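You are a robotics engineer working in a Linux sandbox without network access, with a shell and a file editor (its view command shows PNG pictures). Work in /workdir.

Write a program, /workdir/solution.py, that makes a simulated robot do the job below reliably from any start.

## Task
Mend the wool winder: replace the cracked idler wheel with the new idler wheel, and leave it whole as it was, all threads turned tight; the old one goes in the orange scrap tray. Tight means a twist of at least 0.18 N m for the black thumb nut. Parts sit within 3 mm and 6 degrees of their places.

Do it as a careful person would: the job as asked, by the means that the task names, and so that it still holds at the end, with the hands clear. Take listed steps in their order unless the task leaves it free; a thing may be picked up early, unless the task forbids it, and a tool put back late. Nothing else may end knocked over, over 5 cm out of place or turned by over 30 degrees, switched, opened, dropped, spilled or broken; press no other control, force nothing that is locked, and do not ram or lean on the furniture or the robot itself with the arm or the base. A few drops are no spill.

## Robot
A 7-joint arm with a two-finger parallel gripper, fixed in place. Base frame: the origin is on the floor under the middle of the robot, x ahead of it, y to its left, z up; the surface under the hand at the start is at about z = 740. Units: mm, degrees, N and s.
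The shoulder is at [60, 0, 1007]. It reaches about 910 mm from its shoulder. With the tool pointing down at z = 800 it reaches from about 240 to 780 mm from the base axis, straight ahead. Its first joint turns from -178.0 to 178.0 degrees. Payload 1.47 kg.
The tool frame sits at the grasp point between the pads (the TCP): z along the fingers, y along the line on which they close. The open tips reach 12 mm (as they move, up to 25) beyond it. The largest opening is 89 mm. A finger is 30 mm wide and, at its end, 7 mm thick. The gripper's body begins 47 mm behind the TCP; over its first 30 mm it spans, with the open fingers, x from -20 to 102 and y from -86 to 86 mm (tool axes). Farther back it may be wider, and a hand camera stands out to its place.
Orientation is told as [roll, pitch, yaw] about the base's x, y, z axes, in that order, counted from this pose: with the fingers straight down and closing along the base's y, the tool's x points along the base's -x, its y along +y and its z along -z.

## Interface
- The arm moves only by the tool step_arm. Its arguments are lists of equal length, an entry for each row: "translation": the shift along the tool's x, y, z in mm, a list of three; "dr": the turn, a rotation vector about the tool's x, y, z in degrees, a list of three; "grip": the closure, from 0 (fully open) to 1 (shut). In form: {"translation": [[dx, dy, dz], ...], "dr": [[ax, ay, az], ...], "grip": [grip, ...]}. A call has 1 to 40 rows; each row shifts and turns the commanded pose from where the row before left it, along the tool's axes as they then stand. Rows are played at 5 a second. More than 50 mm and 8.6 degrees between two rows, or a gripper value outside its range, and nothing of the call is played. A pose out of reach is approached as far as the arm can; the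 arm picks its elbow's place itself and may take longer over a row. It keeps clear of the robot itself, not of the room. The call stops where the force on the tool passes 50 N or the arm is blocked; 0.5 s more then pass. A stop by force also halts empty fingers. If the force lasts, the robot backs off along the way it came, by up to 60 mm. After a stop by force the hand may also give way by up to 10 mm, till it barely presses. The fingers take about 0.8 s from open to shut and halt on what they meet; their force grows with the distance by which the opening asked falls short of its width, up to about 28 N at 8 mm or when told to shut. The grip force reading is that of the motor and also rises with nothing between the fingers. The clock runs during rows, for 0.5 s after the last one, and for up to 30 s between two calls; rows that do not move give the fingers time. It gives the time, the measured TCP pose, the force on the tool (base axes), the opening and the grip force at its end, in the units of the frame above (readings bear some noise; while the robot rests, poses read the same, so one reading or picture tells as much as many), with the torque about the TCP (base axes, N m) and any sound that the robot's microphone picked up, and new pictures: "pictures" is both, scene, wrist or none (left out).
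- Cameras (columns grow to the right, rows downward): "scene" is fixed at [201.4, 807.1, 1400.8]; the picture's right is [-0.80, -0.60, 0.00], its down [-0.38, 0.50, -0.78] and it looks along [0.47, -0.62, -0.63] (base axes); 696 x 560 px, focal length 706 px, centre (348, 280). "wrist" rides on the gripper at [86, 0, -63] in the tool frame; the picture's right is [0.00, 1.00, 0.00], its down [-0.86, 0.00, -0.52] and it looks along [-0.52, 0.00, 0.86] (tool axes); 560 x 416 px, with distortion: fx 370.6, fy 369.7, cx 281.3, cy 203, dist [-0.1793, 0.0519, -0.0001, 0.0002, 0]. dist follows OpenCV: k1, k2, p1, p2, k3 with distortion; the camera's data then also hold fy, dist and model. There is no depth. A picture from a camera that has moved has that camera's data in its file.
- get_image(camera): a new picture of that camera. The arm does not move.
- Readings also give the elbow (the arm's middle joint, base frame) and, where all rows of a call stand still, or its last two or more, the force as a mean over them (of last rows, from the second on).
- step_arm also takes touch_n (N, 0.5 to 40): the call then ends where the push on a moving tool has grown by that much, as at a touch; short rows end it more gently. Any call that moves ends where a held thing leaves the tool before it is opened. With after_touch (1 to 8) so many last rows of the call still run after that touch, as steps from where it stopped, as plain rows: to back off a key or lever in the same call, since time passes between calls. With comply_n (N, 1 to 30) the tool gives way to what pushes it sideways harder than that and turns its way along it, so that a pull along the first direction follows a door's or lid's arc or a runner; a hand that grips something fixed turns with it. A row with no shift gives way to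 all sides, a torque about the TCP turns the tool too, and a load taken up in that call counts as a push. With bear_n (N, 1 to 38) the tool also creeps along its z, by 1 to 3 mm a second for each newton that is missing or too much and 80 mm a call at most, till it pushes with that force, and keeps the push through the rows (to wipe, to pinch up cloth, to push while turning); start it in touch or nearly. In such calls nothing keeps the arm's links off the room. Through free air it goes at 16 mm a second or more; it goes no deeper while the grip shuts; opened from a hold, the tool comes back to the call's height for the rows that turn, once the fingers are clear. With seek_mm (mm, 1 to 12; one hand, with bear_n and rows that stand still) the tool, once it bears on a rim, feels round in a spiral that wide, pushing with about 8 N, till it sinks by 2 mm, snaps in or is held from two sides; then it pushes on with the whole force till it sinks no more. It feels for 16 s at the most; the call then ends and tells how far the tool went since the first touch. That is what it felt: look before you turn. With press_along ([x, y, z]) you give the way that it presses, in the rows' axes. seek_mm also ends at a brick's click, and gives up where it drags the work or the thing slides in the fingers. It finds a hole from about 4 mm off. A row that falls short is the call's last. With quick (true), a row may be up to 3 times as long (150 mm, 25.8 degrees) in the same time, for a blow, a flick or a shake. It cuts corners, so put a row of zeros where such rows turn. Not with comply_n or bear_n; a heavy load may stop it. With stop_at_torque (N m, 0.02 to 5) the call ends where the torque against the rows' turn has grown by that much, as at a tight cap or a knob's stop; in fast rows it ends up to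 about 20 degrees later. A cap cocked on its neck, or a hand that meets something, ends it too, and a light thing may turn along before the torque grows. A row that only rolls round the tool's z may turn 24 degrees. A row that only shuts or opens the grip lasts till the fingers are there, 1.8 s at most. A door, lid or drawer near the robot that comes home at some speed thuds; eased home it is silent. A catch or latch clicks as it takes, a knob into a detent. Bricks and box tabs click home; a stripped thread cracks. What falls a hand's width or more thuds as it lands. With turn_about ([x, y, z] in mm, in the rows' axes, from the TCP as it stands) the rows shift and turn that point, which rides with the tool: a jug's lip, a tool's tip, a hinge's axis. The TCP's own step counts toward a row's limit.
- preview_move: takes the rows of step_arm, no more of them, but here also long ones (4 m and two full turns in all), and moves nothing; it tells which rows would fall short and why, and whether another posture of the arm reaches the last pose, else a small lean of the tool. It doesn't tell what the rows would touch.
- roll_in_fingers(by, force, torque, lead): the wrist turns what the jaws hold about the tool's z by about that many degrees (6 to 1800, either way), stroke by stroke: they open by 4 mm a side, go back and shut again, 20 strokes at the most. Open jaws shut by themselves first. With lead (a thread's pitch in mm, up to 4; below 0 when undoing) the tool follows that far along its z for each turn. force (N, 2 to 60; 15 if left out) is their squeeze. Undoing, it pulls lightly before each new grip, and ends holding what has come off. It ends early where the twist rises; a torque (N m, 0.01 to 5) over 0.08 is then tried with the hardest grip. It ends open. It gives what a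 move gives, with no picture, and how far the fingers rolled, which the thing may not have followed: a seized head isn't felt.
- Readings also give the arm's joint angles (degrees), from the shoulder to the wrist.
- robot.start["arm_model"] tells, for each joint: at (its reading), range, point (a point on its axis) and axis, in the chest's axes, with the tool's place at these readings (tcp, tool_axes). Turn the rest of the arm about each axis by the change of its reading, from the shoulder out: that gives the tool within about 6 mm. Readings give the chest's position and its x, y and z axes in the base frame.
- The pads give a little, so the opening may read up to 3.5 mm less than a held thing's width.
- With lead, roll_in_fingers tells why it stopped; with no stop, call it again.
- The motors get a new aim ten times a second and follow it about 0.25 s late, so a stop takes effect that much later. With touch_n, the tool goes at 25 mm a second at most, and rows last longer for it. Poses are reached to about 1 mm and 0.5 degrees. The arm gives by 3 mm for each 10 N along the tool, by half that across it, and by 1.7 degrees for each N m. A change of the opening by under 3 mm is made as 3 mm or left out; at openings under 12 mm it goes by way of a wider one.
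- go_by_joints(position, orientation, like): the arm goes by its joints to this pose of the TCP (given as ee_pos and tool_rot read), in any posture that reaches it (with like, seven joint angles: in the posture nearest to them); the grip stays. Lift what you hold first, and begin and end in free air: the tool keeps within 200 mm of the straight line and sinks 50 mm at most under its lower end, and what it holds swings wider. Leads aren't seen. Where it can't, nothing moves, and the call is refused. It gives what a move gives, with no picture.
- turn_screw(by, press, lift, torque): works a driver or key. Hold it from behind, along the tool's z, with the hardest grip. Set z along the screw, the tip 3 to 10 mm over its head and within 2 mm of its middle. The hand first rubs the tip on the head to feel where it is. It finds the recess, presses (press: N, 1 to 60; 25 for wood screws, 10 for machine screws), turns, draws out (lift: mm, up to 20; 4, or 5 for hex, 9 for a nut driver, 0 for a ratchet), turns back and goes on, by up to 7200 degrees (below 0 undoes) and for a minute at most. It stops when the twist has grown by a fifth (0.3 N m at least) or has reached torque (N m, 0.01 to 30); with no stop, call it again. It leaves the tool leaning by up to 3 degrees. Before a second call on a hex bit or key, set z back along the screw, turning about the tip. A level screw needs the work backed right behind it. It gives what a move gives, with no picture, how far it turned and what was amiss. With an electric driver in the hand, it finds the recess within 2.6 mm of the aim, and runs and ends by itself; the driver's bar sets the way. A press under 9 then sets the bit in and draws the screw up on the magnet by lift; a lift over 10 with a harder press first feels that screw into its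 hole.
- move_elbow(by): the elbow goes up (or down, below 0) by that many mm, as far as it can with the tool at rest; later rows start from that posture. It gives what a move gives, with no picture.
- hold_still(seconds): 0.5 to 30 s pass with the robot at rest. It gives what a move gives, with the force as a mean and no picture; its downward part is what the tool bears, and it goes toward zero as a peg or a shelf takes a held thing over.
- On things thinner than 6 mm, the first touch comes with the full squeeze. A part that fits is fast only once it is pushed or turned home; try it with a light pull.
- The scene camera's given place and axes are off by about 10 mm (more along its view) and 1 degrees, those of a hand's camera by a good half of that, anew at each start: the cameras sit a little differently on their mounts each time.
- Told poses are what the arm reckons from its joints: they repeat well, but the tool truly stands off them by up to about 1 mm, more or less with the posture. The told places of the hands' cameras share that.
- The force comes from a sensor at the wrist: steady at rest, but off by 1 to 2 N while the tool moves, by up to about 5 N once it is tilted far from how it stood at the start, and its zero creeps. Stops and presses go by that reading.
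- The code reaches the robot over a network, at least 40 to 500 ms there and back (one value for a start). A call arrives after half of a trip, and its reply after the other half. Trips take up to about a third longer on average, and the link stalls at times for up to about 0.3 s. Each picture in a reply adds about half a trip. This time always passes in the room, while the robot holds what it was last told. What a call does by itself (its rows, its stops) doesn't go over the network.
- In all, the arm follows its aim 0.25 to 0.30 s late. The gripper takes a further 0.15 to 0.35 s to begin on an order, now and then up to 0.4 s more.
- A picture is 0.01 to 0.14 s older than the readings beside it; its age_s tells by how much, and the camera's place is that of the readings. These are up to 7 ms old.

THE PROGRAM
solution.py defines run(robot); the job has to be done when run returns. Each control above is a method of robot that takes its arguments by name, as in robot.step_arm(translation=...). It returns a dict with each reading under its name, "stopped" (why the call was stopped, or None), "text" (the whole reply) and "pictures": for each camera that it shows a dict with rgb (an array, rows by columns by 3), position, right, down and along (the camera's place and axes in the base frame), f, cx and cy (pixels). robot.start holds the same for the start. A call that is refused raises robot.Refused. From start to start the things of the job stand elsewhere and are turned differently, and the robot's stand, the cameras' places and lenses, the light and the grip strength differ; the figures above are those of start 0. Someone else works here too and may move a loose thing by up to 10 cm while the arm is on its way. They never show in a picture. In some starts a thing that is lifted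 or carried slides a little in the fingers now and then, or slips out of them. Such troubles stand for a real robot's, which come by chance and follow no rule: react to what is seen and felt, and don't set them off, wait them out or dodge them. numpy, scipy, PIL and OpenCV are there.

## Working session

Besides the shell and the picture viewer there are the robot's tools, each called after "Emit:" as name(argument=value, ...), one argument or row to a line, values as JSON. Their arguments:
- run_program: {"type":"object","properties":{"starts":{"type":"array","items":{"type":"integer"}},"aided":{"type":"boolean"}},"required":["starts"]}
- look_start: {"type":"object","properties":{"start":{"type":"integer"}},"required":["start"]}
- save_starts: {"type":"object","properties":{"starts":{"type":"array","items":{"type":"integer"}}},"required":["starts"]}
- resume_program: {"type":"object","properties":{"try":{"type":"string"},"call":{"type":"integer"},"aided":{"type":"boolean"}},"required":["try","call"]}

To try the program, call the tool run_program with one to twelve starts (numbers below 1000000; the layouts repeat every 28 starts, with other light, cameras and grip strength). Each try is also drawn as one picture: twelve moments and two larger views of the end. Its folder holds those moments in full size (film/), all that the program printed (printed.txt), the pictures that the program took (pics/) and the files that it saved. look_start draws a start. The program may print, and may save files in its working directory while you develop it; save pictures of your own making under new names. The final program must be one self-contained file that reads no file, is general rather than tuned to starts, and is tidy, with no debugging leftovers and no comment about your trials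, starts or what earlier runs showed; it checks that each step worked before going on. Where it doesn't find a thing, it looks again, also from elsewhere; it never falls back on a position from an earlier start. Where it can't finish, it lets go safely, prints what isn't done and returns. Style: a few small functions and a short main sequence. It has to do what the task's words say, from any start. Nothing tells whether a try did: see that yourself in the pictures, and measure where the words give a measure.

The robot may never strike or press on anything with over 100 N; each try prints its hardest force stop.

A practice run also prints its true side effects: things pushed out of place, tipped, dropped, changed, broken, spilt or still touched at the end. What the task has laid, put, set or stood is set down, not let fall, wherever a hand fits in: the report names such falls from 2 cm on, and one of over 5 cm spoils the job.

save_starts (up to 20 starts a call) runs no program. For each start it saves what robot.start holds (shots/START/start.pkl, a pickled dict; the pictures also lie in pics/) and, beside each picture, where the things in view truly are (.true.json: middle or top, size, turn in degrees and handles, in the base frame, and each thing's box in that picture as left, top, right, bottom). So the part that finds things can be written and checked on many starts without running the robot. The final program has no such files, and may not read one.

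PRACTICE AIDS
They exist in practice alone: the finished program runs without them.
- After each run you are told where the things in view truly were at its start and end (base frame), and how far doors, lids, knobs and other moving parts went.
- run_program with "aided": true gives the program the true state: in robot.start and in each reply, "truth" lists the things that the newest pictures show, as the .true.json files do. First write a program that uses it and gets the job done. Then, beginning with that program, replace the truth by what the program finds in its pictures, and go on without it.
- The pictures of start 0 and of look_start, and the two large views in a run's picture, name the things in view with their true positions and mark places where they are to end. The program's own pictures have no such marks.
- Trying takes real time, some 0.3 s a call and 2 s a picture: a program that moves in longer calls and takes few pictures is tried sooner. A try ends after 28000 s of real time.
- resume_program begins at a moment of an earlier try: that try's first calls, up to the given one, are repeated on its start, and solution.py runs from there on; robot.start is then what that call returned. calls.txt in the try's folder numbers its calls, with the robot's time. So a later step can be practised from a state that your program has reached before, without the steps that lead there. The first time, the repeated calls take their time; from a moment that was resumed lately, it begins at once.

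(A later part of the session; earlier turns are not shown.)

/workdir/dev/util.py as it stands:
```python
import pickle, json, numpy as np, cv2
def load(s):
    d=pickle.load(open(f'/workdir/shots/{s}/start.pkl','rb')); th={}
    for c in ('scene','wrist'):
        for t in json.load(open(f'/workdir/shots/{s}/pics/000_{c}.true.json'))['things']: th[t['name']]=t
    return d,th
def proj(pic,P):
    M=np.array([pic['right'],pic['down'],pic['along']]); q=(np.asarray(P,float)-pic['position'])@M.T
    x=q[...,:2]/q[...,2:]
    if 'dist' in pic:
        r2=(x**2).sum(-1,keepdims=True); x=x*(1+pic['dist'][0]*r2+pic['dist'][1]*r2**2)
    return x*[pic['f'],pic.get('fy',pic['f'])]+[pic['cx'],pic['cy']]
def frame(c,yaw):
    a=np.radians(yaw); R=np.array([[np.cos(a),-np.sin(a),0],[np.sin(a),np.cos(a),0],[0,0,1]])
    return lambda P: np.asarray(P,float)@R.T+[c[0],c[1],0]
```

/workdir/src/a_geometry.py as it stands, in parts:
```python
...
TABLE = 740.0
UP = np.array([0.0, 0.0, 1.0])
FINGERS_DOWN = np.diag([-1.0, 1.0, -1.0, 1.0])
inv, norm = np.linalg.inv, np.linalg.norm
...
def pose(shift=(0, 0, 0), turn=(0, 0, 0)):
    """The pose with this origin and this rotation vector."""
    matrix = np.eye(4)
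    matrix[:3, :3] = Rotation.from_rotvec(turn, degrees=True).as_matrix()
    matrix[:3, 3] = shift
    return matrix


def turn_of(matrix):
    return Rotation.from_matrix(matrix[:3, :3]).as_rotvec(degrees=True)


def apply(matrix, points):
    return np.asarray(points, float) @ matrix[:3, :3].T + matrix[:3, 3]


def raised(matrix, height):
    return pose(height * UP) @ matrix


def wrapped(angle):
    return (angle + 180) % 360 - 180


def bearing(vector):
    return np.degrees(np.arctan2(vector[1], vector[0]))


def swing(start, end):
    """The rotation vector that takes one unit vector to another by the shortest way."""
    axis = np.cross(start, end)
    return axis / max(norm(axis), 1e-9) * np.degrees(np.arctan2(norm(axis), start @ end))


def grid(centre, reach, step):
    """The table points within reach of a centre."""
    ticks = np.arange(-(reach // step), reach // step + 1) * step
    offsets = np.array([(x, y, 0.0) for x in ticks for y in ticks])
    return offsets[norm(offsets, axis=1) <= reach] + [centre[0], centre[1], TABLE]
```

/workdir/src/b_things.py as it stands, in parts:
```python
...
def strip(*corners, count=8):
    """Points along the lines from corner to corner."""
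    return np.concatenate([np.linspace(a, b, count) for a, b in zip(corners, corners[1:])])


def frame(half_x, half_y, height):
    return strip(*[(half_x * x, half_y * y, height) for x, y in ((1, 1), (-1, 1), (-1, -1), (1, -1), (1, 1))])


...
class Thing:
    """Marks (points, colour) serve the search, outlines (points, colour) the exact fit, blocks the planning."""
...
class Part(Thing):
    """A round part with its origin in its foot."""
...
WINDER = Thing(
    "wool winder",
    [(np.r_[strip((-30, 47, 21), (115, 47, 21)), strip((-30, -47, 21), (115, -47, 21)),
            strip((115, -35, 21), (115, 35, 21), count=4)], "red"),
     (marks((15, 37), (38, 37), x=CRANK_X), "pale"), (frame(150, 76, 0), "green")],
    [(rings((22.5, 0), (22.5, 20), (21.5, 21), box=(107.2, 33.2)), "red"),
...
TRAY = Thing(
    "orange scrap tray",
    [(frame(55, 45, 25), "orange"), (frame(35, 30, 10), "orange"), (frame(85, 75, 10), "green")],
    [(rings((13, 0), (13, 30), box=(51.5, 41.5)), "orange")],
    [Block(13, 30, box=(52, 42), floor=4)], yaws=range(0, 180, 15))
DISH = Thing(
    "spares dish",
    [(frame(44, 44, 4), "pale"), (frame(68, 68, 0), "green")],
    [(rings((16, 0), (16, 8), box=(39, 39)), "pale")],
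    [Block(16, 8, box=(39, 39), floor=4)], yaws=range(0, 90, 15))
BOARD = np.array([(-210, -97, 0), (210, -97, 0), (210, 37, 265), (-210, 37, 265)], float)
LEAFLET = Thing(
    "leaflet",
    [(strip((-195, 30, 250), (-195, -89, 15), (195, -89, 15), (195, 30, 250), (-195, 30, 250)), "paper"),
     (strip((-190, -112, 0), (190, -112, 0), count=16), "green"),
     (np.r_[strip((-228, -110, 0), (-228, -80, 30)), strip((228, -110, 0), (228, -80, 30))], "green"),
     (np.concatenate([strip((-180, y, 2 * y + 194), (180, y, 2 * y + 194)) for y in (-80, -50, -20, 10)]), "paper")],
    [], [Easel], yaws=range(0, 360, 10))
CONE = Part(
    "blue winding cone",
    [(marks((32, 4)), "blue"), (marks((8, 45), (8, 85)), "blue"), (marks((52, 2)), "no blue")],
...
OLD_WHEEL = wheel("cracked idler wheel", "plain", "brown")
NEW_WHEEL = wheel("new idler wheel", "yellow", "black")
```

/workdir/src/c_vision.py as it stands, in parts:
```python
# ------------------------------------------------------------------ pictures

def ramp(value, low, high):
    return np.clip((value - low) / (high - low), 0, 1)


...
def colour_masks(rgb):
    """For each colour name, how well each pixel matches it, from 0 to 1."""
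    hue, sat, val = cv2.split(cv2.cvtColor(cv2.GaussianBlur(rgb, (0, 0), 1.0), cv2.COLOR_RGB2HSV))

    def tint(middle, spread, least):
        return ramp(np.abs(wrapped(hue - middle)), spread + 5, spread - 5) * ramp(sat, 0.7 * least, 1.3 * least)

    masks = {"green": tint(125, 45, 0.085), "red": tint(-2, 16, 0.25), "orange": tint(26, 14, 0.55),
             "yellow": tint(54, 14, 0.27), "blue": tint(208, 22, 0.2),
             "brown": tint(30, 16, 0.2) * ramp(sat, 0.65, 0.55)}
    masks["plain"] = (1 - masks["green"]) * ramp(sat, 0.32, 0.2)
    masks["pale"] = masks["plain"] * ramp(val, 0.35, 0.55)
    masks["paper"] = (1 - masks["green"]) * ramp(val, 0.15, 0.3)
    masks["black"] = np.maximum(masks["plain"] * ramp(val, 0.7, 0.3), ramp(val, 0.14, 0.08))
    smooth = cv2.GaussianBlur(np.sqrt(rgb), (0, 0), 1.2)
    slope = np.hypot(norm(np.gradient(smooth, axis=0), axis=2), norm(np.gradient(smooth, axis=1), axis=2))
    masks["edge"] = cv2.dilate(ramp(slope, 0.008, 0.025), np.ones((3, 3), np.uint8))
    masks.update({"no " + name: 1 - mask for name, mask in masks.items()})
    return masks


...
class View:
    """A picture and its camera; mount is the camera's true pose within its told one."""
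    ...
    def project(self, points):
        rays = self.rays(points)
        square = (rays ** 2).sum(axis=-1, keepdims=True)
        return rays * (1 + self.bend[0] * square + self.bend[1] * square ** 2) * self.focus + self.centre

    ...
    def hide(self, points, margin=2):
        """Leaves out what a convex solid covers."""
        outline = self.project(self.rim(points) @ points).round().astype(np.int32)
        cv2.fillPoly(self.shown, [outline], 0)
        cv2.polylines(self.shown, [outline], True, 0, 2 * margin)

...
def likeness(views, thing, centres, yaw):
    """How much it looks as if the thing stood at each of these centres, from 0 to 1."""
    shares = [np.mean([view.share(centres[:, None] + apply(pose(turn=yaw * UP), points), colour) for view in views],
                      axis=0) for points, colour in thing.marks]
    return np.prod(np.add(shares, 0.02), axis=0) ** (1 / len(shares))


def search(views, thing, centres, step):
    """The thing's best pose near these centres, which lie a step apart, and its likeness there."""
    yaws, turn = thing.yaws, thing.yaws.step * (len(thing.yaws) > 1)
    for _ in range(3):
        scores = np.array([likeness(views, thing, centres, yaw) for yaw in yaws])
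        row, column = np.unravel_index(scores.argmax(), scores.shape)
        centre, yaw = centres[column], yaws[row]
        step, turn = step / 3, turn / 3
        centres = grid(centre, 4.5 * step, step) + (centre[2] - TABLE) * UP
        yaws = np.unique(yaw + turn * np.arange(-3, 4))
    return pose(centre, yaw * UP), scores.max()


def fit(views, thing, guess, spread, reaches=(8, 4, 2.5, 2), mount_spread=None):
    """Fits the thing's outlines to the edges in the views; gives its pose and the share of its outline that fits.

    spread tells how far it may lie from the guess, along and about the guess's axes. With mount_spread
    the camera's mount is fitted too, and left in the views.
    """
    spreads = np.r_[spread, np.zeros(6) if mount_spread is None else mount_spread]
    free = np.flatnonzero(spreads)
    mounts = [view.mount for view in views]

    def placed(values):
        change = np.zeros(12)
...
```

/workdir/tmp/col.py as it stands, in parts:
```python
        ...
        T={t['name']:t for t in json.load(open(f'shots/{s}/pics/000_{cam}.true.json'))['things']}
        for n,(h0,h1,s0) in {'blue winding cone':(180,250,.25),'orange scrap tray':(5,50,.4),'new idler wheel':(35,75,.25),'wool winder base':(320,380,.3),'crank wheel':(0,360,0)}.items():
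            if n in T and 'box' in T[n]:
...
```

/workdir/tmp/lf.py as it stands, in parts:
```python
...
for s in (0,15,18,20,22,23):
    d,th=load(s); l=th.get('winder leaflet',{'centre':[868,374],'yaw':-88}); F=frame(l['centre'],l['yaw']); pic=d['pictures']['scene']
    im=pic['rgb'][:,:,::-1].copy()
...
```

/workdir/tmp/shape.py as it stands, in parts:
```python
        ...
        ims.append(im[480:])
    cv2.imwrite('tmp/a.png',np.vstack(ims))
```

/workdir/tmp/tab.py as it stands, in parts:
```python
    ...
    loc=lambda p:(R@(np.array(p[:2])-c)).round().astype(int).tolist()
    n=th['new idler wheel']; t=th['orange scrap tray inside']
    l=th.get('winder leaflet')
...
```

```bash
cd /workdir && python3 - <<'E'
import re
p='src/c_vision.py'; s=open(p).read()
old=s[s.index('def search('):s.index('def fit(')]
new='''def search(views, thing, centres, step):
    """The thing's best pose near these centres, which lie a step apart, and its likeness there."""
    def best_of(spots, yaws):
        scores = np.array([likeness(views, thing, spots, yaw) for yaw in yaws])
        return scores.max(axis=0), np.array(yaws)[scores.argmax(axis=0)]

    def refined(centre, yaw):
        for shrink in (3, 9):
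            spots = grid(centre, 3.7 * step / shrink, step / shrink) + (centre[2] - TABLE) * UP
            near = yaw + np.arange(-3, 4) * thing.yaws.step / shrink
            scores, yaws = best_of(spots, near if len(thing.yaws) > 1 else [0])
            centre, yaw = spots[scores.argmax()], yaws[scores.argmax()]
        return pose(centre, yaw * UP), scores.max()

    rough, headings = best_of(centres, thing.yaws)
    finds = []
    while rough.max() > 0 and len(finds) < 12:
        top = rough.argmax()
        finds.append(refined(centres[top], headings[top]))
        rough[norm(centres - centres[top], axis=1) < 1.5 * step] = 0
    return max(finds, key=lambda find: find[1])


'''
s=s.replace(old,new)
s=s.replace('''    masks.update({"no "''','''    masks["print"] = masks["paper"] * ramp(cv2.GaussianBlur(masks["edge"], (0, 0), 8), 0.05, 0.3)
    masks.update({"no "''')
open(p,'w').write(s)
p='src/b_things.py'; s=open(p).read()
old=s[s.index('LEAFLET = Thing('):s.index('CONE = Part(')]
new='''LEAFLET = Thing(
    "leaflet",
    [(strip((-195, -89, 15), (195, -89, 15), count=24), "pale"),
     (strip((-200, -112, 0), (200, -112, 0), count=24), "green"),
     (np.r_[strip((-228, -105, 0), (-228, -90, 15)), strip((228, -105, 0), (228, -90, 15))], "green"),
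     (np.concatenate([strip((-190, y, 2 * y + 194), (190, y, 2 * y + 194)) for y in (-80, -50, -20, 10)]), "print"),
     (strip(*BOARD, BOARD[0], count=12), "print")],
    [(BOARD, "paper")], [Easel], yaws=range(0, 360, 10))
'''
s=s.replace(old,new)
open(p,'w').write(s)
E
cat > tmp/t1.py <<'E'
import sys,time; sys.path.insert(0,'dev')
import util
exec(open('src/a_geometry.py').read()+open('src/b_things.py').read()+open('src/c_vision.py').read())
np.set_printoptions(precision=0,suppress=True,linewidth=170)
out={}; ims=[]
for s in (map(int,sys.argv[1:]) if sys.argv[1:] else range(40)):
    d,th=util.load(s); t0=time.time(); v=View(d['pictures']['scene'])
    W,sw=search([v],WINDER,grid((60,0),900,20),20)
    b=th['wool winder base']; e=W[:2,3]-b['centre'][:2]; l=th.get('winder leaflet'); ey=wrapped(bearing(W[:,0])-b['yaw'])
    Wt=pose([*b['centre'][:2],TABLE],b['yaw']*UP)
    v.mount=inv(v.told)@pose([*(-e),0])@v.told
    _,sh=fit([v],WINDER,Wt,[0]*6,reaches=(12,8,4,2.5,2),mount_spread=[10,10,15,1,1,1])
    Lf,sl=search([v],LEAFLET,grid(Wt[:3,3],450,24),24)
    L2,s2=fit([v],LEAFLET,Lf,[15,10,0,0,0,3],reaches=(12,8,4,2))
    im=np.ascontiguousarray(d['pictures']['scene']['rgb'][:,:,::-1])
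    for P,c in ((Lf,(0,0,255)),(L2,(255,0,0))): cv2.polylines(im,[v.project(apply(P,BOARD)).round().astype(np.int32)],True,c,2)
    cv2.putText(im,str(s),(5,40),0,1.5,(0,0,255),3); ims.append(cv2.resize(im,None,fx=.34,fy=.34,interpolation=cv2.INTER_AREA))
    v.hide(apply(L2,BOARD))
    T,st=search([v],TRAY,grid(Wt[:3,3],600,20),20)
    N,sn=search([v],NEW_WHEEL,grid(Wt[:3,3],600,8)+4*UP,8)
    D,sd=search([v],DISH,grid(N[:3,3],100,10),10)
    loc=inv(Wt)@L2
    print(s,'W %.2f'%sw,e,'%.0f cal %.2f'%(ey,sh),'T %.2f'%st,T[:2,3]-th['orange scrap tray inside']['top'][:2],'%.0f'%((bearing(T[:,0])-th['orange scrap tray inside']['yaw']+90)%180-90),'N %.2f'%sn,N[:2,3]-th['new idler wheel']['centre'][:2],'D %.2f'%sd,'L %.2f %.2f'%(sl,s2),loc[:2,3].round(),'%.0f'%bearing(loc[:,0]),(L2[:2,3]-l['centre'][:2],round(wrapped(bearing(L2[:,0])-l['yaw']))) if l else '','%.1fs'%(time.time()-t0))
    out[s]=L2
while len(ims)%8: ims.append(ims[0]*0)
cv2.imwrite('tmp/a.png',np.vstack([np.hstack(ims[i:i+8]) for i in range(0,len(ims),8)]))
import pickle; pickle.dump(out,open('tmp/leaf.pkl','wb'))
E
python3 tmp/t1.py
```

```text
0 W 0.84 [ 5. -2.] 0 cal 0.44 T 0.94 [-27.  -0.] -14 N 0.95 [ 1. 12.] D 0.98 L 0.84 0.59 [-62. 203.] 6  3.8s
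1 W 0.84 [ 14. -16.] 0 cal 0.44 T 0.96 [-23.  -7.] -10 N 0.96 [ 1. 14.] D 1.02 L 0.95 0.45 [-99. 207.] 1  2.5s
2 W 0.80 [-7.  3.] -1 cal 0.43 T 0.90 [-34.  -2.] -54 N 0.92 [ 4. 21.] D 1.02 L 0.95 0.24 [292. 224.] 40  2.7s
3 W 0.85 [-10.  14.] -0 cal 0.34 T 0.66 [-25. -38.] 87 N 0.85 [  5. -11.] D 0.96 L 0.97 0.43 [ 20. 272.] -19  2.9s
4 W 0.85 [ 12. -10.] 1 cal 0.61 T 0.89 [-24.   7.] 7 N 0.86 [-6. 11.] D 1.02 L 0.86 0.46 [187. 216.] -12  3.3s
5 W 0.82 [ 3. -3.] -1 cal 0.55 T 0.97 [  1. -10.] 0 N 0.86 [-6.  4.] D 1.02 L 0.90 0.51 [-62. 208.] 5  2.7s
6 W 0.88 [ 1. -9.] 1 cal 0.60 T 0.92 [-7. -9.] -18 N 0.99 [-2.  3.] D 1.02 L 0.86 0.43 [169. 197.] -12  2.5s
7 W 0.79 [ 20. -59.] -1 cal 0.62 T 0.94 [-34.  14.] 2 N 0.98 [11.  5.] D 1.02 L 0.97 0.44 [290. 254.] 26  2.7s
8 W 0.74 [ 4. 20.] 0 cal 0.61 T 0.96 [-14.  12.] -6 N 0.74 [-11.  15.] D 1.02 L 1.00 0.57 [-80. 214.] 19  2.6s
9 W 0.85 [-28.  -8.] -3 cal 0.56 T 0.69 [-3. 17.] 89 N 0.90 [-2. -5.] D 1.02 L 0.94 0.60 [ 28. 202.] -14  2.6s
10 W 0.82 [ 41. -26.] 1 cal 0.52 T 0.95 [ -4. -37.] 4 N 0.85 [-9. 16.] D 1.02 L 0.87 0.45 [135. 202.] -19  2.8s
11 W 0.92 [ 20. -18.] -2 cal 0.46 T 0.69 [30. -1.] 89 N 0.82 [8. 9.] D 1.02 L 0.99 0.47 [191. 189.] -7 (array([-29.,  -0.]), 6) 3.9s
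12 W 0.81 [-15. -12.] -1 cal 0.47 T 0.71 [-19.  15.] -85 N 0.77 [5. 6.] D 1.02 L 0.94 0.48 [-103.  271.] 5  4.1s
13 W 0.84 [-22.  29.] -1 cal 0.50 T 0.96 [-28.  -4.] -3 N 1.00 [10.  6.] D 0.92 L 0.84 0.44 [  2. 197.] 1  3.1s
14 W 0.80 [  8. -63.] 1 cal 0.49 T 0.82 [ 7. 55.] 7 N 0.87 [-0. 11.] D 0.93 L 0.93 0.28 [-203.  297.] -50  2.7s
15 W 0.69 [11. 24.] -3 cal 0.51 T 0.92 [ -5. 135.] 63 N 0.79 [ 17. -18.] D 0.86 L 0.89 0.31 [-816. 1531.] -62 (array([  221., -1553.]), -43) 2.9s
16 W 0.89 [ 3. 16.] 1 cal 0.59 T 1.02 [-4. -4.] 1 N 0.78 [ 723. -263.] D 0.38 L 0.96 0.51 [-58. 188.] 9  3.6s
17 W 0.80 [-34.  31.] -2 cal 0.54 T 0.95 [-42.  29.] 12 N 0.66 [8. 8.] D 1.02 L 0.82 0.40 [ 92. 193.] -22  3.7s
18 W 0.86 [-13.  14.] 3 cal 0.44 T 0.97 [  8. -25.] -1 N 0.88 [-5. -3.] D 1.00 L 0.91 0.56 [ 99. 240.] -17 (array([ 2., 23.]), -3) 5.5s
19 W 0.85 [-2. -1.] 2 cal 0.60 T 0.97 [-4.  7.] -1 N 1.02 [4. 0.] D 0.99 L 1.01 0.58 [-65. 207.] 15  2.9s
20 W 0.80 [ 2. -5.] -1 cal 0.56 T 0.90 [16. 38.] 88 N 0.66 [ 15. -26.] D 0.99 L 0.89 0.47 [-78. 176.] 6 (array([ -0., -31.]), 0) 3.2s
21 W 0.73 [-18.  -1.] -3 cal 0.50 T 0.91 [-12.   4.] -30 N 0.91 [-26.  16.] D 1.02 L 0.87 0.44 [  5. 247.] -8  4.1s
22 W 0.85 [-33.  -6.] 1 cal 0.48 T 0.79 [12.  7.] -89 N 0.86 [13.  2.] D 1.01 L 0.94 0.28 [-350.  329.] -46 (array([-133., -309.]), -44) 3.4s
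23 W 0.72 [37. 21.] 1 cal 0.47 T 0.89 [14. 19.] 77 N 0.89 [2. 3.] D 0.93 L 0.88 0.42 [-213.  378.] -60 (array([-111., -267.]), -46) 3.9s
24 W 0.89 [-12.  15.] -1 cal 0.37 T 0.68 [-39. -37.] 87 N 0.87 [  8. -11.] D 1.02 L 0.96 0.40 [131. 225.] -24  2.9s
25 W 0.79 [ 7. 13.] 3 cal 0.44 T 0.89 [-31.  15.] -47 N 0.90 [-4. 32.] D 1.02 L 0.96 0.43 [ 72. 268.] 14  3.6s
26 W 0.85 [  9. -20.] -0 cal 0.44 T 0.63 [-18. -62.] 85 N 0.86 [1. 7.] D 1.02 L 0.95 0.46 [-24. 245.] -23  3.6s
27 W 0.75 [ 2. -3.] -3 cal 0.50 T 0.89 [ 6. -2.] 85 N 0.93 [-31.  18.] D 1.02 L 0.85 0.39 [-15. 231.] 12  3.0s
28 W 0.81 [  3. -11.] 4 cal 0.55 T 1.00 [ 6. -9.] 1 N 1.01 [-2.  2.] D 1.02 L 0.86 0.59 [-86. 191.] 8  2.9s
29 W 0.86 [ 32. -16.] -1 cal 0.47 T 0.95 [-30.  -2.] -17 N 0.88 [ 0. 14.] D 1.02 L 0.95 0.54 [-110.  208.] 1  4.0s
30 W 0.81 [ 6. -6.] -7 cal 0.43 T 0.92 [-41.  -2.] -17 N 0.91 [ 1. 15.] D 1.02 L 0.96 0.29 [295. 255.] 48  2.7s
31 W 0.84 [-1. 25.] -0 cal 0.38 T 0.67 [-25. -38.] 87 N 0.83 [  4. -11.] D 1.02 L 0.97 0.36 [ -2. 280.] -21  3.3s
32 W 0.73 [-34. -25.] 3 cal 0.34 T 0.80 [-37. -58.] -10 N 0.86 [14. 10.] D 0.81 L 0.76 0.32 [-211.  407.] -44  2.8s
33 W 0.85 [10. 17.] 0 cal 0.44 T 0.98 [-24.  -6.] -7 N 1.01 [9. 7.] D 0.95 L 0.94 0.57 [-48. 205.] 2  2.7s
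34 W 0.82 [-10.  15.] -6 cal 0.51 T 0.90 [-47. -63.] -1 N 0.79 [1. 7.] D 0.88 L 0.94 0.42 [-180.  453.] -59  3.2s
35 W 0.86 [-11.  14.] 1 cal 0.59 T 0.96 [ -9. -41.] -88 N 0.98 [-6. 16.] D 0.95 L 0.96 0.33 [ 46. 239.] -2  3.1s
36 W 0.91 [-14. -14.] -3 cal 0.62 T 1.01 [ 2. -6.] -2 N 0.91 [-3.  2.] D 1.02 L 1.01 0.58 [-79. 214.] 19  2.5s
37 W 0.84 [-3. -2.] 0 cal 0.51 T 0.97 [-14.   6.] 89 N 0.84 [-11.  11.] D 1.02 L 0.93 0.57 [ 32. 202.] -18  3.6s
38 W 0.72 [ 8. 54.] -112 cal 0.22 T 0.94 [ 47. -82.] 9 N 0.91 [ 27. -70.] D 1.02 L 0.84 0.43 [143. 209.] -17  2.5s
39 W 0.83 [ 9. -5.] -2 cal 0.50 T 0.95 [14. 46.] -86 N 0.79 [ 20. -31.] D 1.02 L 0.84 0.29 [ 75. 110.] -109 (array([ 76., -94.]), -96) 2.7s
```

View /workdir/tmp/a.png

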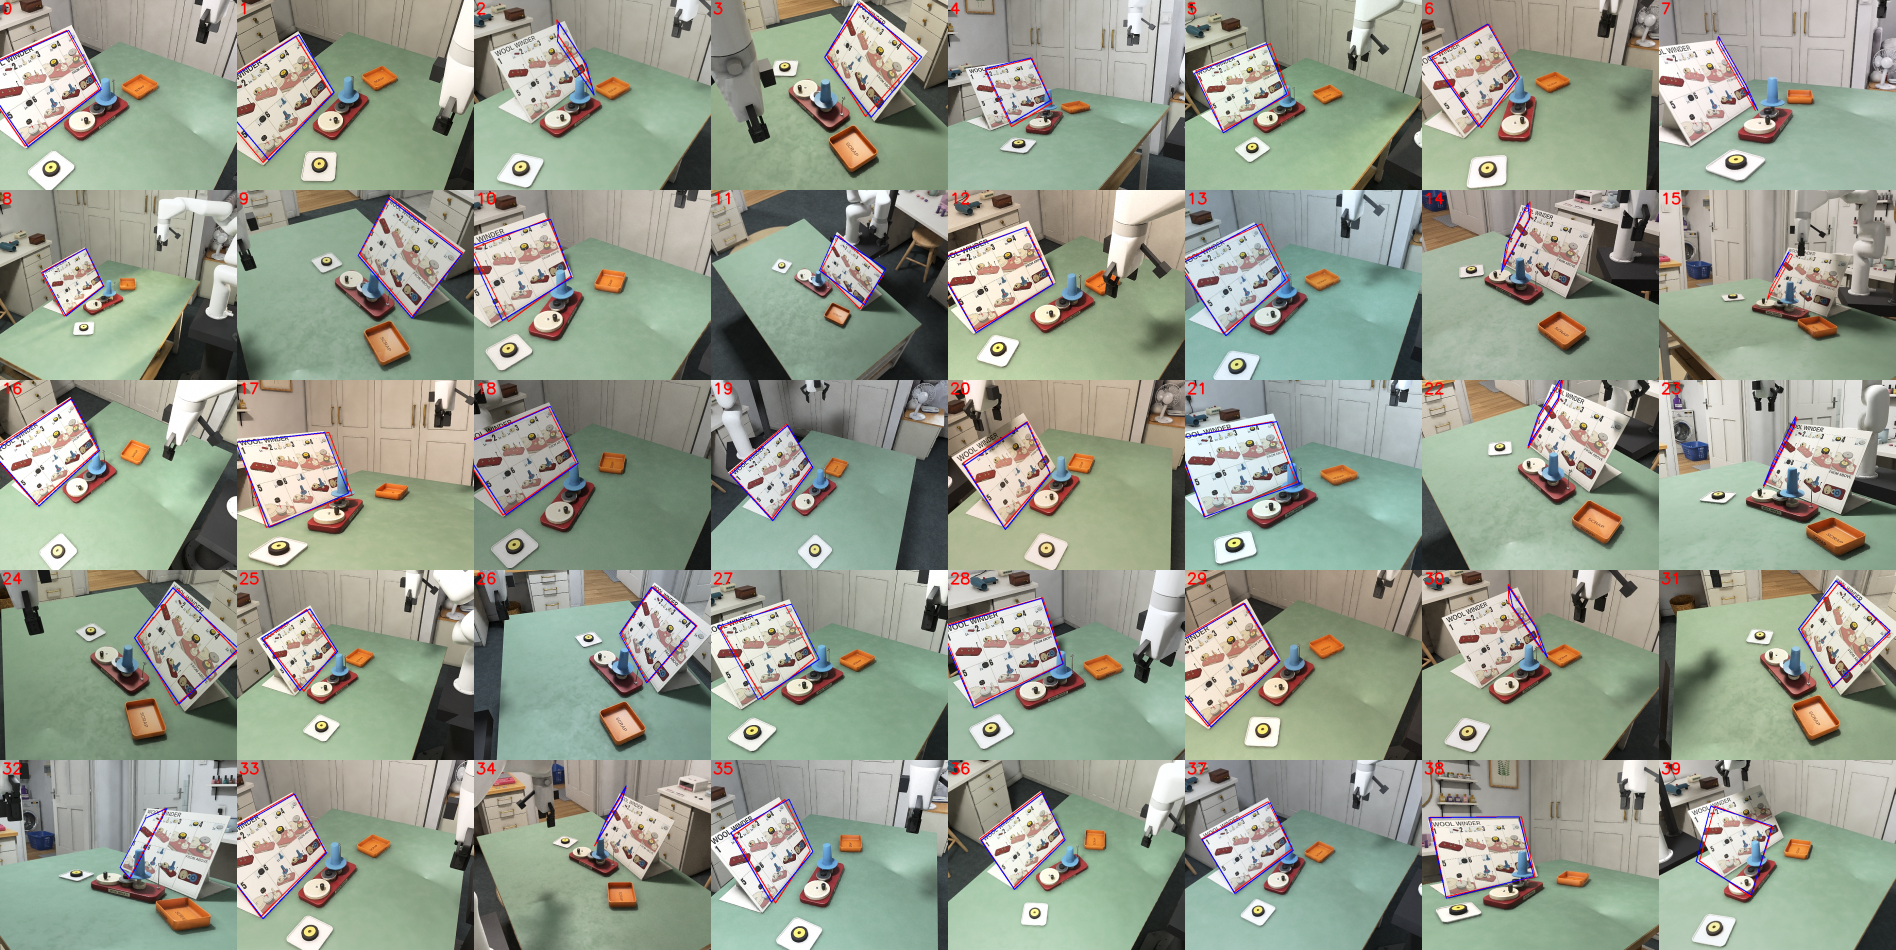

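```bash
cd /workdir && cat > tmp/hand.py <<'E'
import sys,time; sys.path.insert(0,'dev')
import util
exec(open('src/a_geometry.py').read()+open('src/b_things.py').read()+open('src/c_vision.py').read())
def tool_pose(r):
    T=pose(r['ee_pos']); T[:3,:3]=Rotation.from_euler('xyz',r['tool_rot'],degrees=True).as_matrix(); return T@FINGERS_DOWN
ims=[]
print(np.ptp([util.load(s)[0]['chest position'] for s in range(40)],axis=0))
for s in (3,5,12,28,8,4,11,16):
    d,th=util.load(s); v=View(d['pictures']['scene']); T=tool_pose(d)
    k=3; im=cv2.resize(np.ascontiguousarray(d['pictures']['scene']['rgb'][:,:,::-1]),None,fx=k,fy=k,interpolation=cv2.INTER_CUBIC)
    P=lambda p:(v.project(np.array(p,float))*k+1).round().astype(np.int32)
    for lo,hi in (((-20,-70,-77),(20,70,-47)),((66,-22,-85),(104,22,-47)),((-40,-50,-150),(40,50,-77)),((-45,-45,-290),(45,45,-150)),((-85,-22,-150),(-40,22,-95))):
        B=np.array(list(product(*zip(lo,hi))),float); cv2.polylines(im,[cv2.convexHull(P(apply(T,B)))],True,(0,0,255),1)
    o=T[:3,3]-[60,0,0]; o[2]=0; o/=norm(o); wr=T[:3,3]+247*UP-76*o
    cv2.polylines(im,[P([[60,0,1007],d['elbow'],wr,T[:3,3]+247*UP,T[:3,3]])],False,(255,0,0),1)
    c=P([T[:3,3]+120*UP])[0]; im=np.pad(im,((400,400),(400,400),(0,0)))[c[1]+100:c[1]+720,c[0]+170:c[0]+640]; ims.append(im)
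cv2.imwrite('tmp/a.png',np.vstack([np.hstack(ims[:4]),np.hstack(ims[4:])]))
E
python3 tmp/hand.py
```

```text
[0.4 0.4 0.4]
```

View /workdir/tmp/a.png

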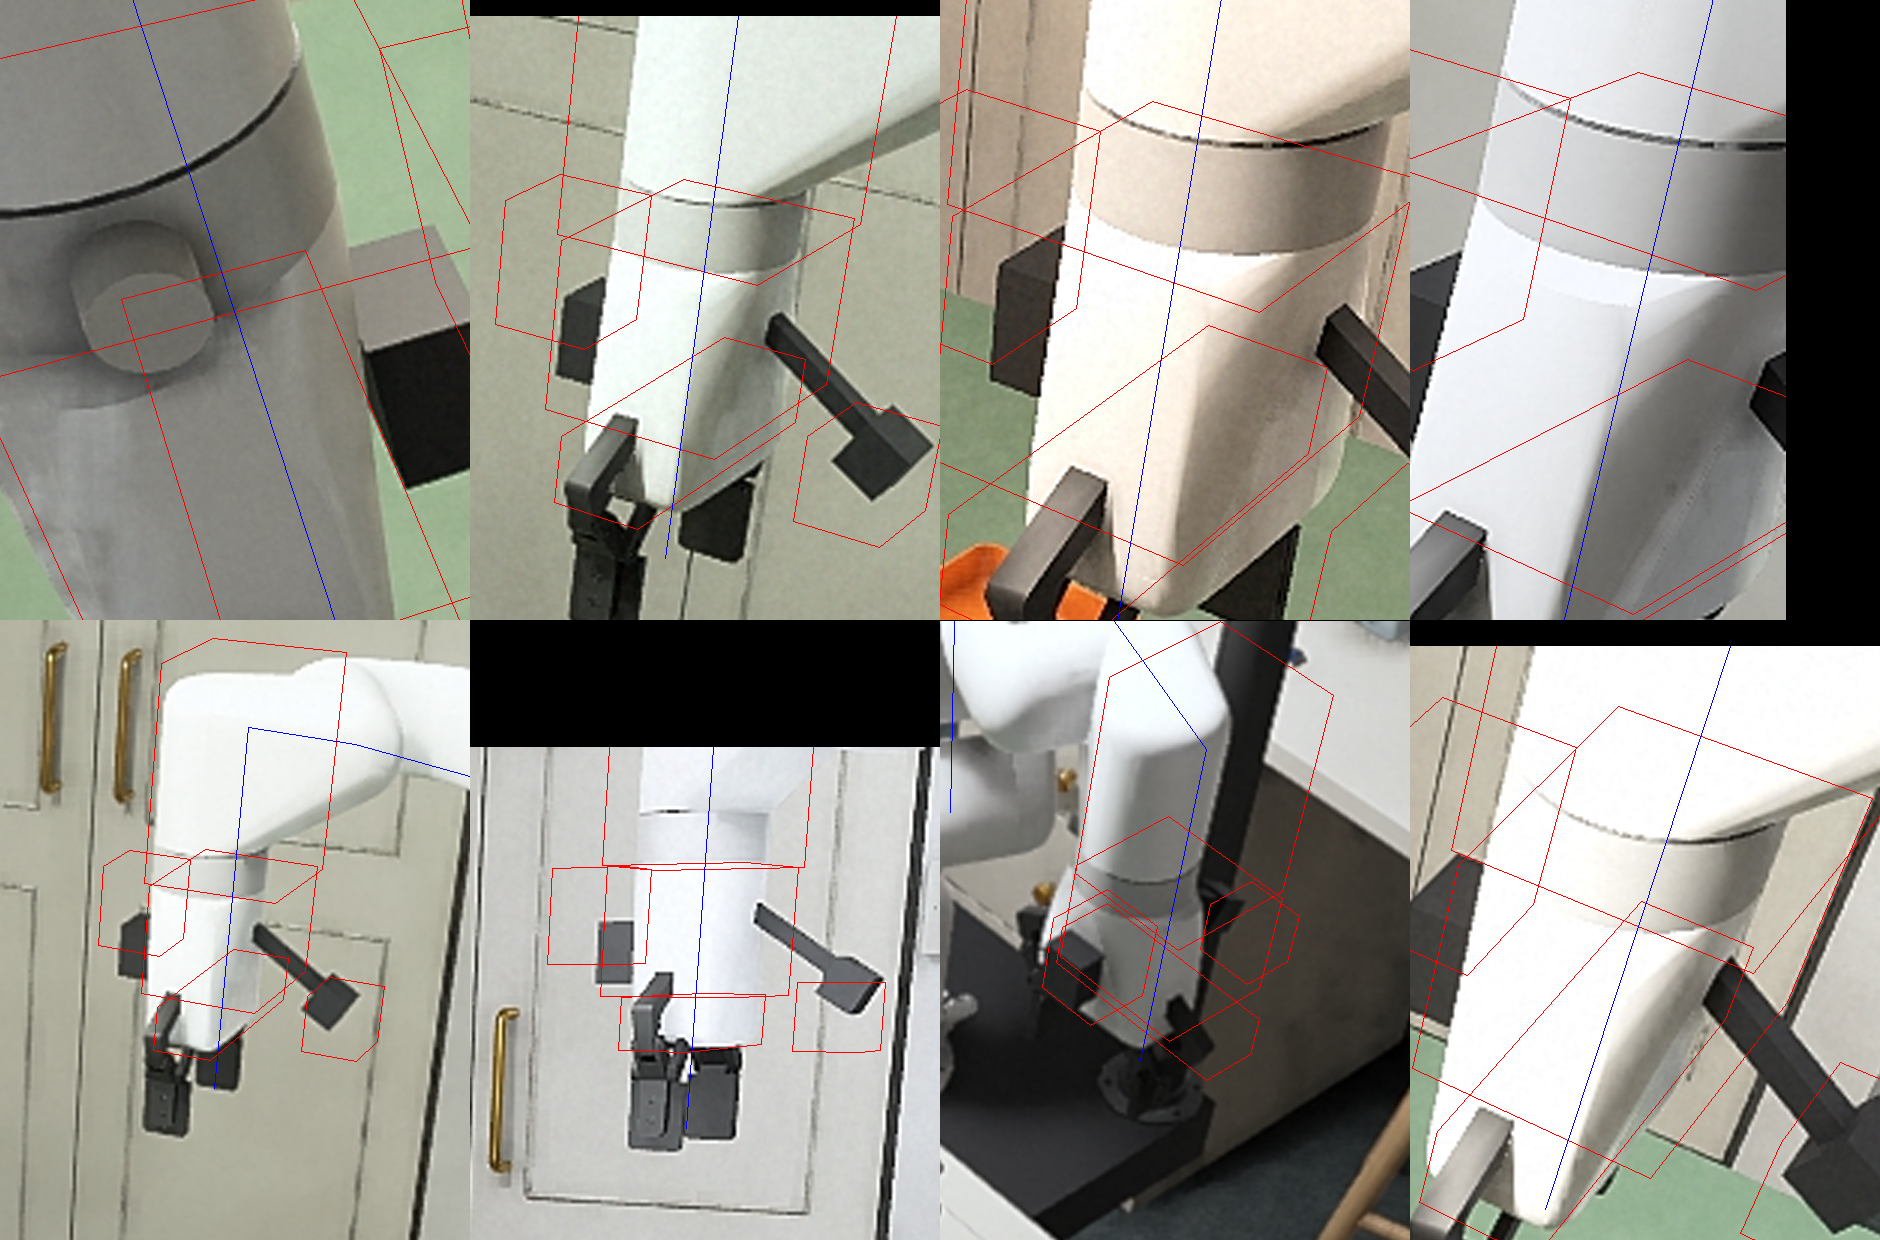

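```bash
cd /workdir && cat > src/d_arm.py <<'E'
# ------------------------------------------------------------------ the arm

SHOULDER = np.array([60.0, 0.0, 1007.0])
UPPER_ARM, FOREARM, STRETCH = 297.7, 351.1, 640.0
WRIST_BACK, WRIST_IN = 247.0, 76.0
WIDEST = 89.0


class Mishap(Exception):
    """A step has not worked."""


def lattice(low, high):
    return np.array(list(product(*[np.linspace(a, b, int(abs(b - a) // 20) + 2) for a, b in zip(low, high)])))


def tip_reach(opening):
    """How far the fingertips reach beyond the TCP."""
    return np.interp(opening, [0, 18, 36, 52.8, 70.8, 88.8], [24.6, 25.3, 24.8, 22.5, 18.6, 12.3])


def fingers(opening):
    """Pads, their backs and their knuckles as solids in the tool frame."""
    pad, tip = opening / 2, tip_reach(opening)
    return [lattice((-15, side * (pad + inner), tip - low), (15, side * (pad + outer), tip - high))
            for side in (1, -1) for inner, outer, low, high in ((0, 7, 0, 42), (7, 14, 14, 50), (7, 30, 36, 70))]


def hand(opening):
    return np.concatenate(fingers(opening) + [
        lattice((-12, -opening / 2 - 42, -90), (12, opening / 2 + 42, -47)),
        lattice((-25, -50, -150), (25, 50, -47)), lattice((40, -15, -110), (104, 15, -55)),
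        lattice((-57, -20, -125), (-40, 20, -80))])


def limbs(tool):
    """The middle line of the arm, with its elbow up."""
    flange = tool[:3, 3] - WRIST_BACK * tool[:3, 2]
    across = np.cross(UP, flange - SHOULDER)
    outward = np.cross(tool[:3, 2], across)
    wrist = flange - WRIST_IN * outward / norm(outward)
    span = norm(wrist - SHOULDER)
    along, upward = (wrist - SHOULDER) / span, np.cross(wrist - SHOULDER, across)
    part = (span ** 2 + UPPER_ARM ** 2 - FOREARM ** 2) / (2 * span)
    elbow = SHOULDER + part * along + np.sqrt(max(UPPER_ARM ** 2 - part ** 2, 0)) * upward / norm(upward)
    return strip(SHOULDER, elbow, wrist, flange, tool[:3, 3] - 150 * tool[:3, 2], count=14)


def lean_needed(point):
    """How far the fingers must lean away from the shoulder to get to a point."""
    offset, link = point - SHOULDER, np.hypot(WRIST_BACK, WRIST_IN)
    cosine = (offset @ offset + link ** 2 - STRETCH ** 2) / (2 * norm(offset) * link)
    return np.degrees(np.arctan2(norm(offset[:2]), -offset[2]) - np.arccos(np.clip(cosine, -1, 1))
                      - np.arctan2(WRIST_IN, WRIST_BACK))


def coordinates(tool):
    """A tool pose as place, sideways lean, inward lean and spin; the spin is about the last joint's angle."""
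    local = pose(turn=-bearing(tool[:3, 3] - SHOULDER) * UP) @ tool
    lean = swing(-UP, local[:3, 2])
    return np.r_[tool[:3, 3], lean[:2], -bearing((pose(turn=-lean) @ local)[:3, 0])]


def tool_at(place):
    """The tool pose with these coordinates, leaning further where the arm would not reach it otherwise."""
    lean = (place[3], min(place[4], -lean_needed(place[:3])), 0)
    return (pose(place[:3], bearing(place[:3] - SHOULDER) * UP) @ pose(turn=lean)
            @ pose(turn=(180 - place[5]) * UP) @ FINGERS_DOWN)


def reachable(tool):
    place = coordinates(tool)
    return lean_needed(place[:3]) <= -place[4] and abs(place[5]) < 160 and norm((place[:3] - SHOULDER)[:2]) > 250


def route(start, goal, height, bulge):
    """Tool poses that lead up to a height, across by a bend and down again."""
    lifted, over = start.copy(), goal.copy()
    lifted[2], over[2] = max(start[2], height), max(goal[2], height)
    bend = (lifted + over) / 2
    bend[:3] += bulge * np.cross(UP, (goal - start)[:3]) / max(norm((goal - start)[:2]), 60)
    corners, places = [start, lifted, bend, over, goal], []
    for a, b in zip(corners, corners[1:]):
        rows = int(np.ceil(max(norm((b - a)[:3]) / 25, norm((b - a)[3:]) / 6)))
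        places += list(np.linspace(a, b, rows + 1)[1:])
    return [tool_at(place) for place in places + [goal]]


class Arm:
    """Moves the robot and keeps its newest readings."""

    def __init__(self, robot):
        self.robot, self.grip, self.mount = robot, 0.0, np.eye(4)
        self.note(robot.start)

    def note(self, reply, aim=None):
        """Takes in a reply. Rows count from the commanded pose, so that is kept beside the measured one."""
        self.reading, self.opening = reply, reply["opening"]
        self.tool = pose(reply["ee_pos"])
        self.tool[:3, :3] = Rotation.from_euler("xyz", reply["tool_rot"], degrees=True).as_matrix()
        self.aim = self.tool = self.tool @ FINGERS_DOWN
        if aim is not None and not reply["stopped"]:
            lag = inv(aim) @ self.tool
            if norm(lag[:3, 3]) < 2 and norm(turn_of(lag)) < 1.5:
                self.aim = aim @ pose(0.3 * lag[:3, 3], 0.3 * turn_of(lag))
        return reply["stopped"]

    def place(self):
        place, joint = coordinates(self.aim), self.reading["joint angles"][6]
        return np.r_[place[:5], joint + wrapped(place[5] - joint)]

    def follow(self, poses, **options):
        """Goes through these poses; gives the reason if it was stopped."""
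        while poses:
            steps = [inv(a) @ b for a, b in zip([self.aim] + poses, poses[:40])]
            reply = self.robot.step_arm(translation=[step[:3, 3].tolist() for step in steps],
                                        dr=[turn_of(step).tolist() for step in steps],
                                        grip=[self.grip] * len(steps), **options)
            if self.note(reply, poses[len(steps) - 1]):
                return reply["stopped"]
            poses = poses[40:]
        return None

    def slide(self, goal, step=20, **options):
        """Goes straight to a pose."""
        change = inv(self.aim) @ goal
        rows = int(max(norm(change[:3, 3]) / step, norm(turn_of(change)) / 6)) + 1
        shares = np.r_[np.arange(1, rows + 1) / rows, 1]
        return self.follow([self.aim @ pose(s * change[:3, 3], s * turn_of(change)) for s in shares], **options)

    def back_off(self, distance, **options):
        return self.slide(self.aim @ pose((0, 0, -distance)), **options)

    def open_to(self, width):
        self.grip = float(np.clip(1 - width / WIDEST, 0, 1))
        self.follow([self.aim])
        self.follow([self.aim] * 2)

    def view(self, camera="wrist"):
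        picture = self.robot.get_image(camera=camera)["pictures"][camera]
        if camera == "scene":
            return View(picture)
        view = View(picture, self.mount)
        for solid in fingers(self.opening):
            view.hide(apply(self.tool, solid), margin=4)
        return view


E
cat > dev/proxy.py <<'E'


# ---- development wrapper
import pickle, time, traceback
np.set_printoptions(precision=1, suppress=True, linewidth=200)
class Proxy:
    def __init__(s, robot):
        s.robot, s.start, s.Refused, s.n, s.log, s.truth = robot, robot.start, robot.Refused, 0, [], {}
        s.take('start', {}, robot.start)
    def take(s, name, kw, r):
        for t in r.get('truth', []) or []:
            if isinstance(t, dict):
                old = s.truth.get(t['name']); s.truth[t['name']] = t
                if old and 'centre' in t and (norm(np.subtract(old['centre'], t['centre'])) > 2.5 or abs(old['tilt'] - t['tilt']) > 2):
                    print('      TRUTH moved', t['name'], old['centre'], '->', t['centre'], 'tilt', t['tilt'])
        s.log.append((name, kw, r))
        if 'ee_pos' in r:
            o = {k: v for k, v in kw.items() if k not in ('translation', 'dr', 'grip')}
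            extra = [l for l in r['text'].split('\n') if not l.startswith(('chest', 'joint', 'elbow', 'truth', 't:', 'ee_pos', 'tool_rot', 'ft_', 'opening', 'gripper_force'))]
            print(' ', s.n, name, len(kw.get('grip', [])), o or '', 't', r['t'], 'p', r['ee_pos'], 'r', r['tool_rot'], 'F', r['ft_force'], 'Tz', r['ft_torque'][2], 'o', r['opening'], 'J7', r['joint angles'][6], 'el', round(r['elbow'][2]), ';'.join(extra)[:330])
        else:
            print(' ', s.n, name, kw)
        s.n += 1
    def __getattr__(s, name):
        def call(**kw):
            r = getattr(s.robot, name)(**kw); s.take(name, kw, r); return r
        return call
def wrap(job):
    def run(robot):
        global PROXY
        PROXY = Proxy(robot); t0 = time.time()
        try: job(PROXY)
        except Exception: print(traceback.format_exc())
        finally:
            pickle.dump(PROXY.log, open('log.pkl', 'wb')); print('real', time.time() - t0, 'cpu', time.process_time())
    return run
E
cat > dev/x1.py <<'E'
def job(robot):
    arm = Arm(robot)
    W, s = search([arm.view("scene")], WINDER, grid(SHOULDER, 900, 20), 20)
    print('scene winder', W[:3, 3], bearing(W[:, 0]), s)
    spins = [-135, -45, 45, 135][::1 if arm.place()[5] < 0 else -1]
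    arm.slide(raised(arm.aim, max(0, 1065 - arm.aim[2, 3])))
    arm.note(robot.move_elbow(by=200))
    for spin in spins:
        above = np.r_[W[:2, 3], 1065, 0, 0, spin]
        a = np.radians(bearing(W[:3, 3] - SHOULDER) - spin)
        above[:2] += 50 * np.array([np.cos(a), np.sin(a)])
        arm.follow(route(arm.place(), above, 1065, 0)); arm.view()
        print('   elbow model', limbs(arm.tool)[13], arm.reading['elbow'], 'spin', arm.place()[5])
    arm.view('scene')
run = wrap(job)
E
cat src/a_geometry.py src/b_things.py src/c_vision.py src/d_arm.py dev/proxy.py dev/x1.py > solution.py && python3 -c "
exec(open('solution.py').read())
T=tool_at(np.array([600,200,800,0,0,30.])); print(T, coordinates(T), limbs(T)[[13,27,41]], len(hand(50)))
print(lean_needed(np.array([772,0,893.])), lean_needed(np.array([876,0,765.])))
"
```

```text
[[  1.   -0.2   0.  600. ]
 [ -0.2  -1.    0.  200. ]
 [  0.    0.   -1.  800. ]
 [  0.    0.    0.    1. ]] [600. 200. 800.   0.  -0.  30.] [[ 246.8   69.2 1228.3]
 [ 528.7  173.6 1047. ]
 [ 600.   200.  1047. ]] 522
2.177176991461937 26.543351950799057
```

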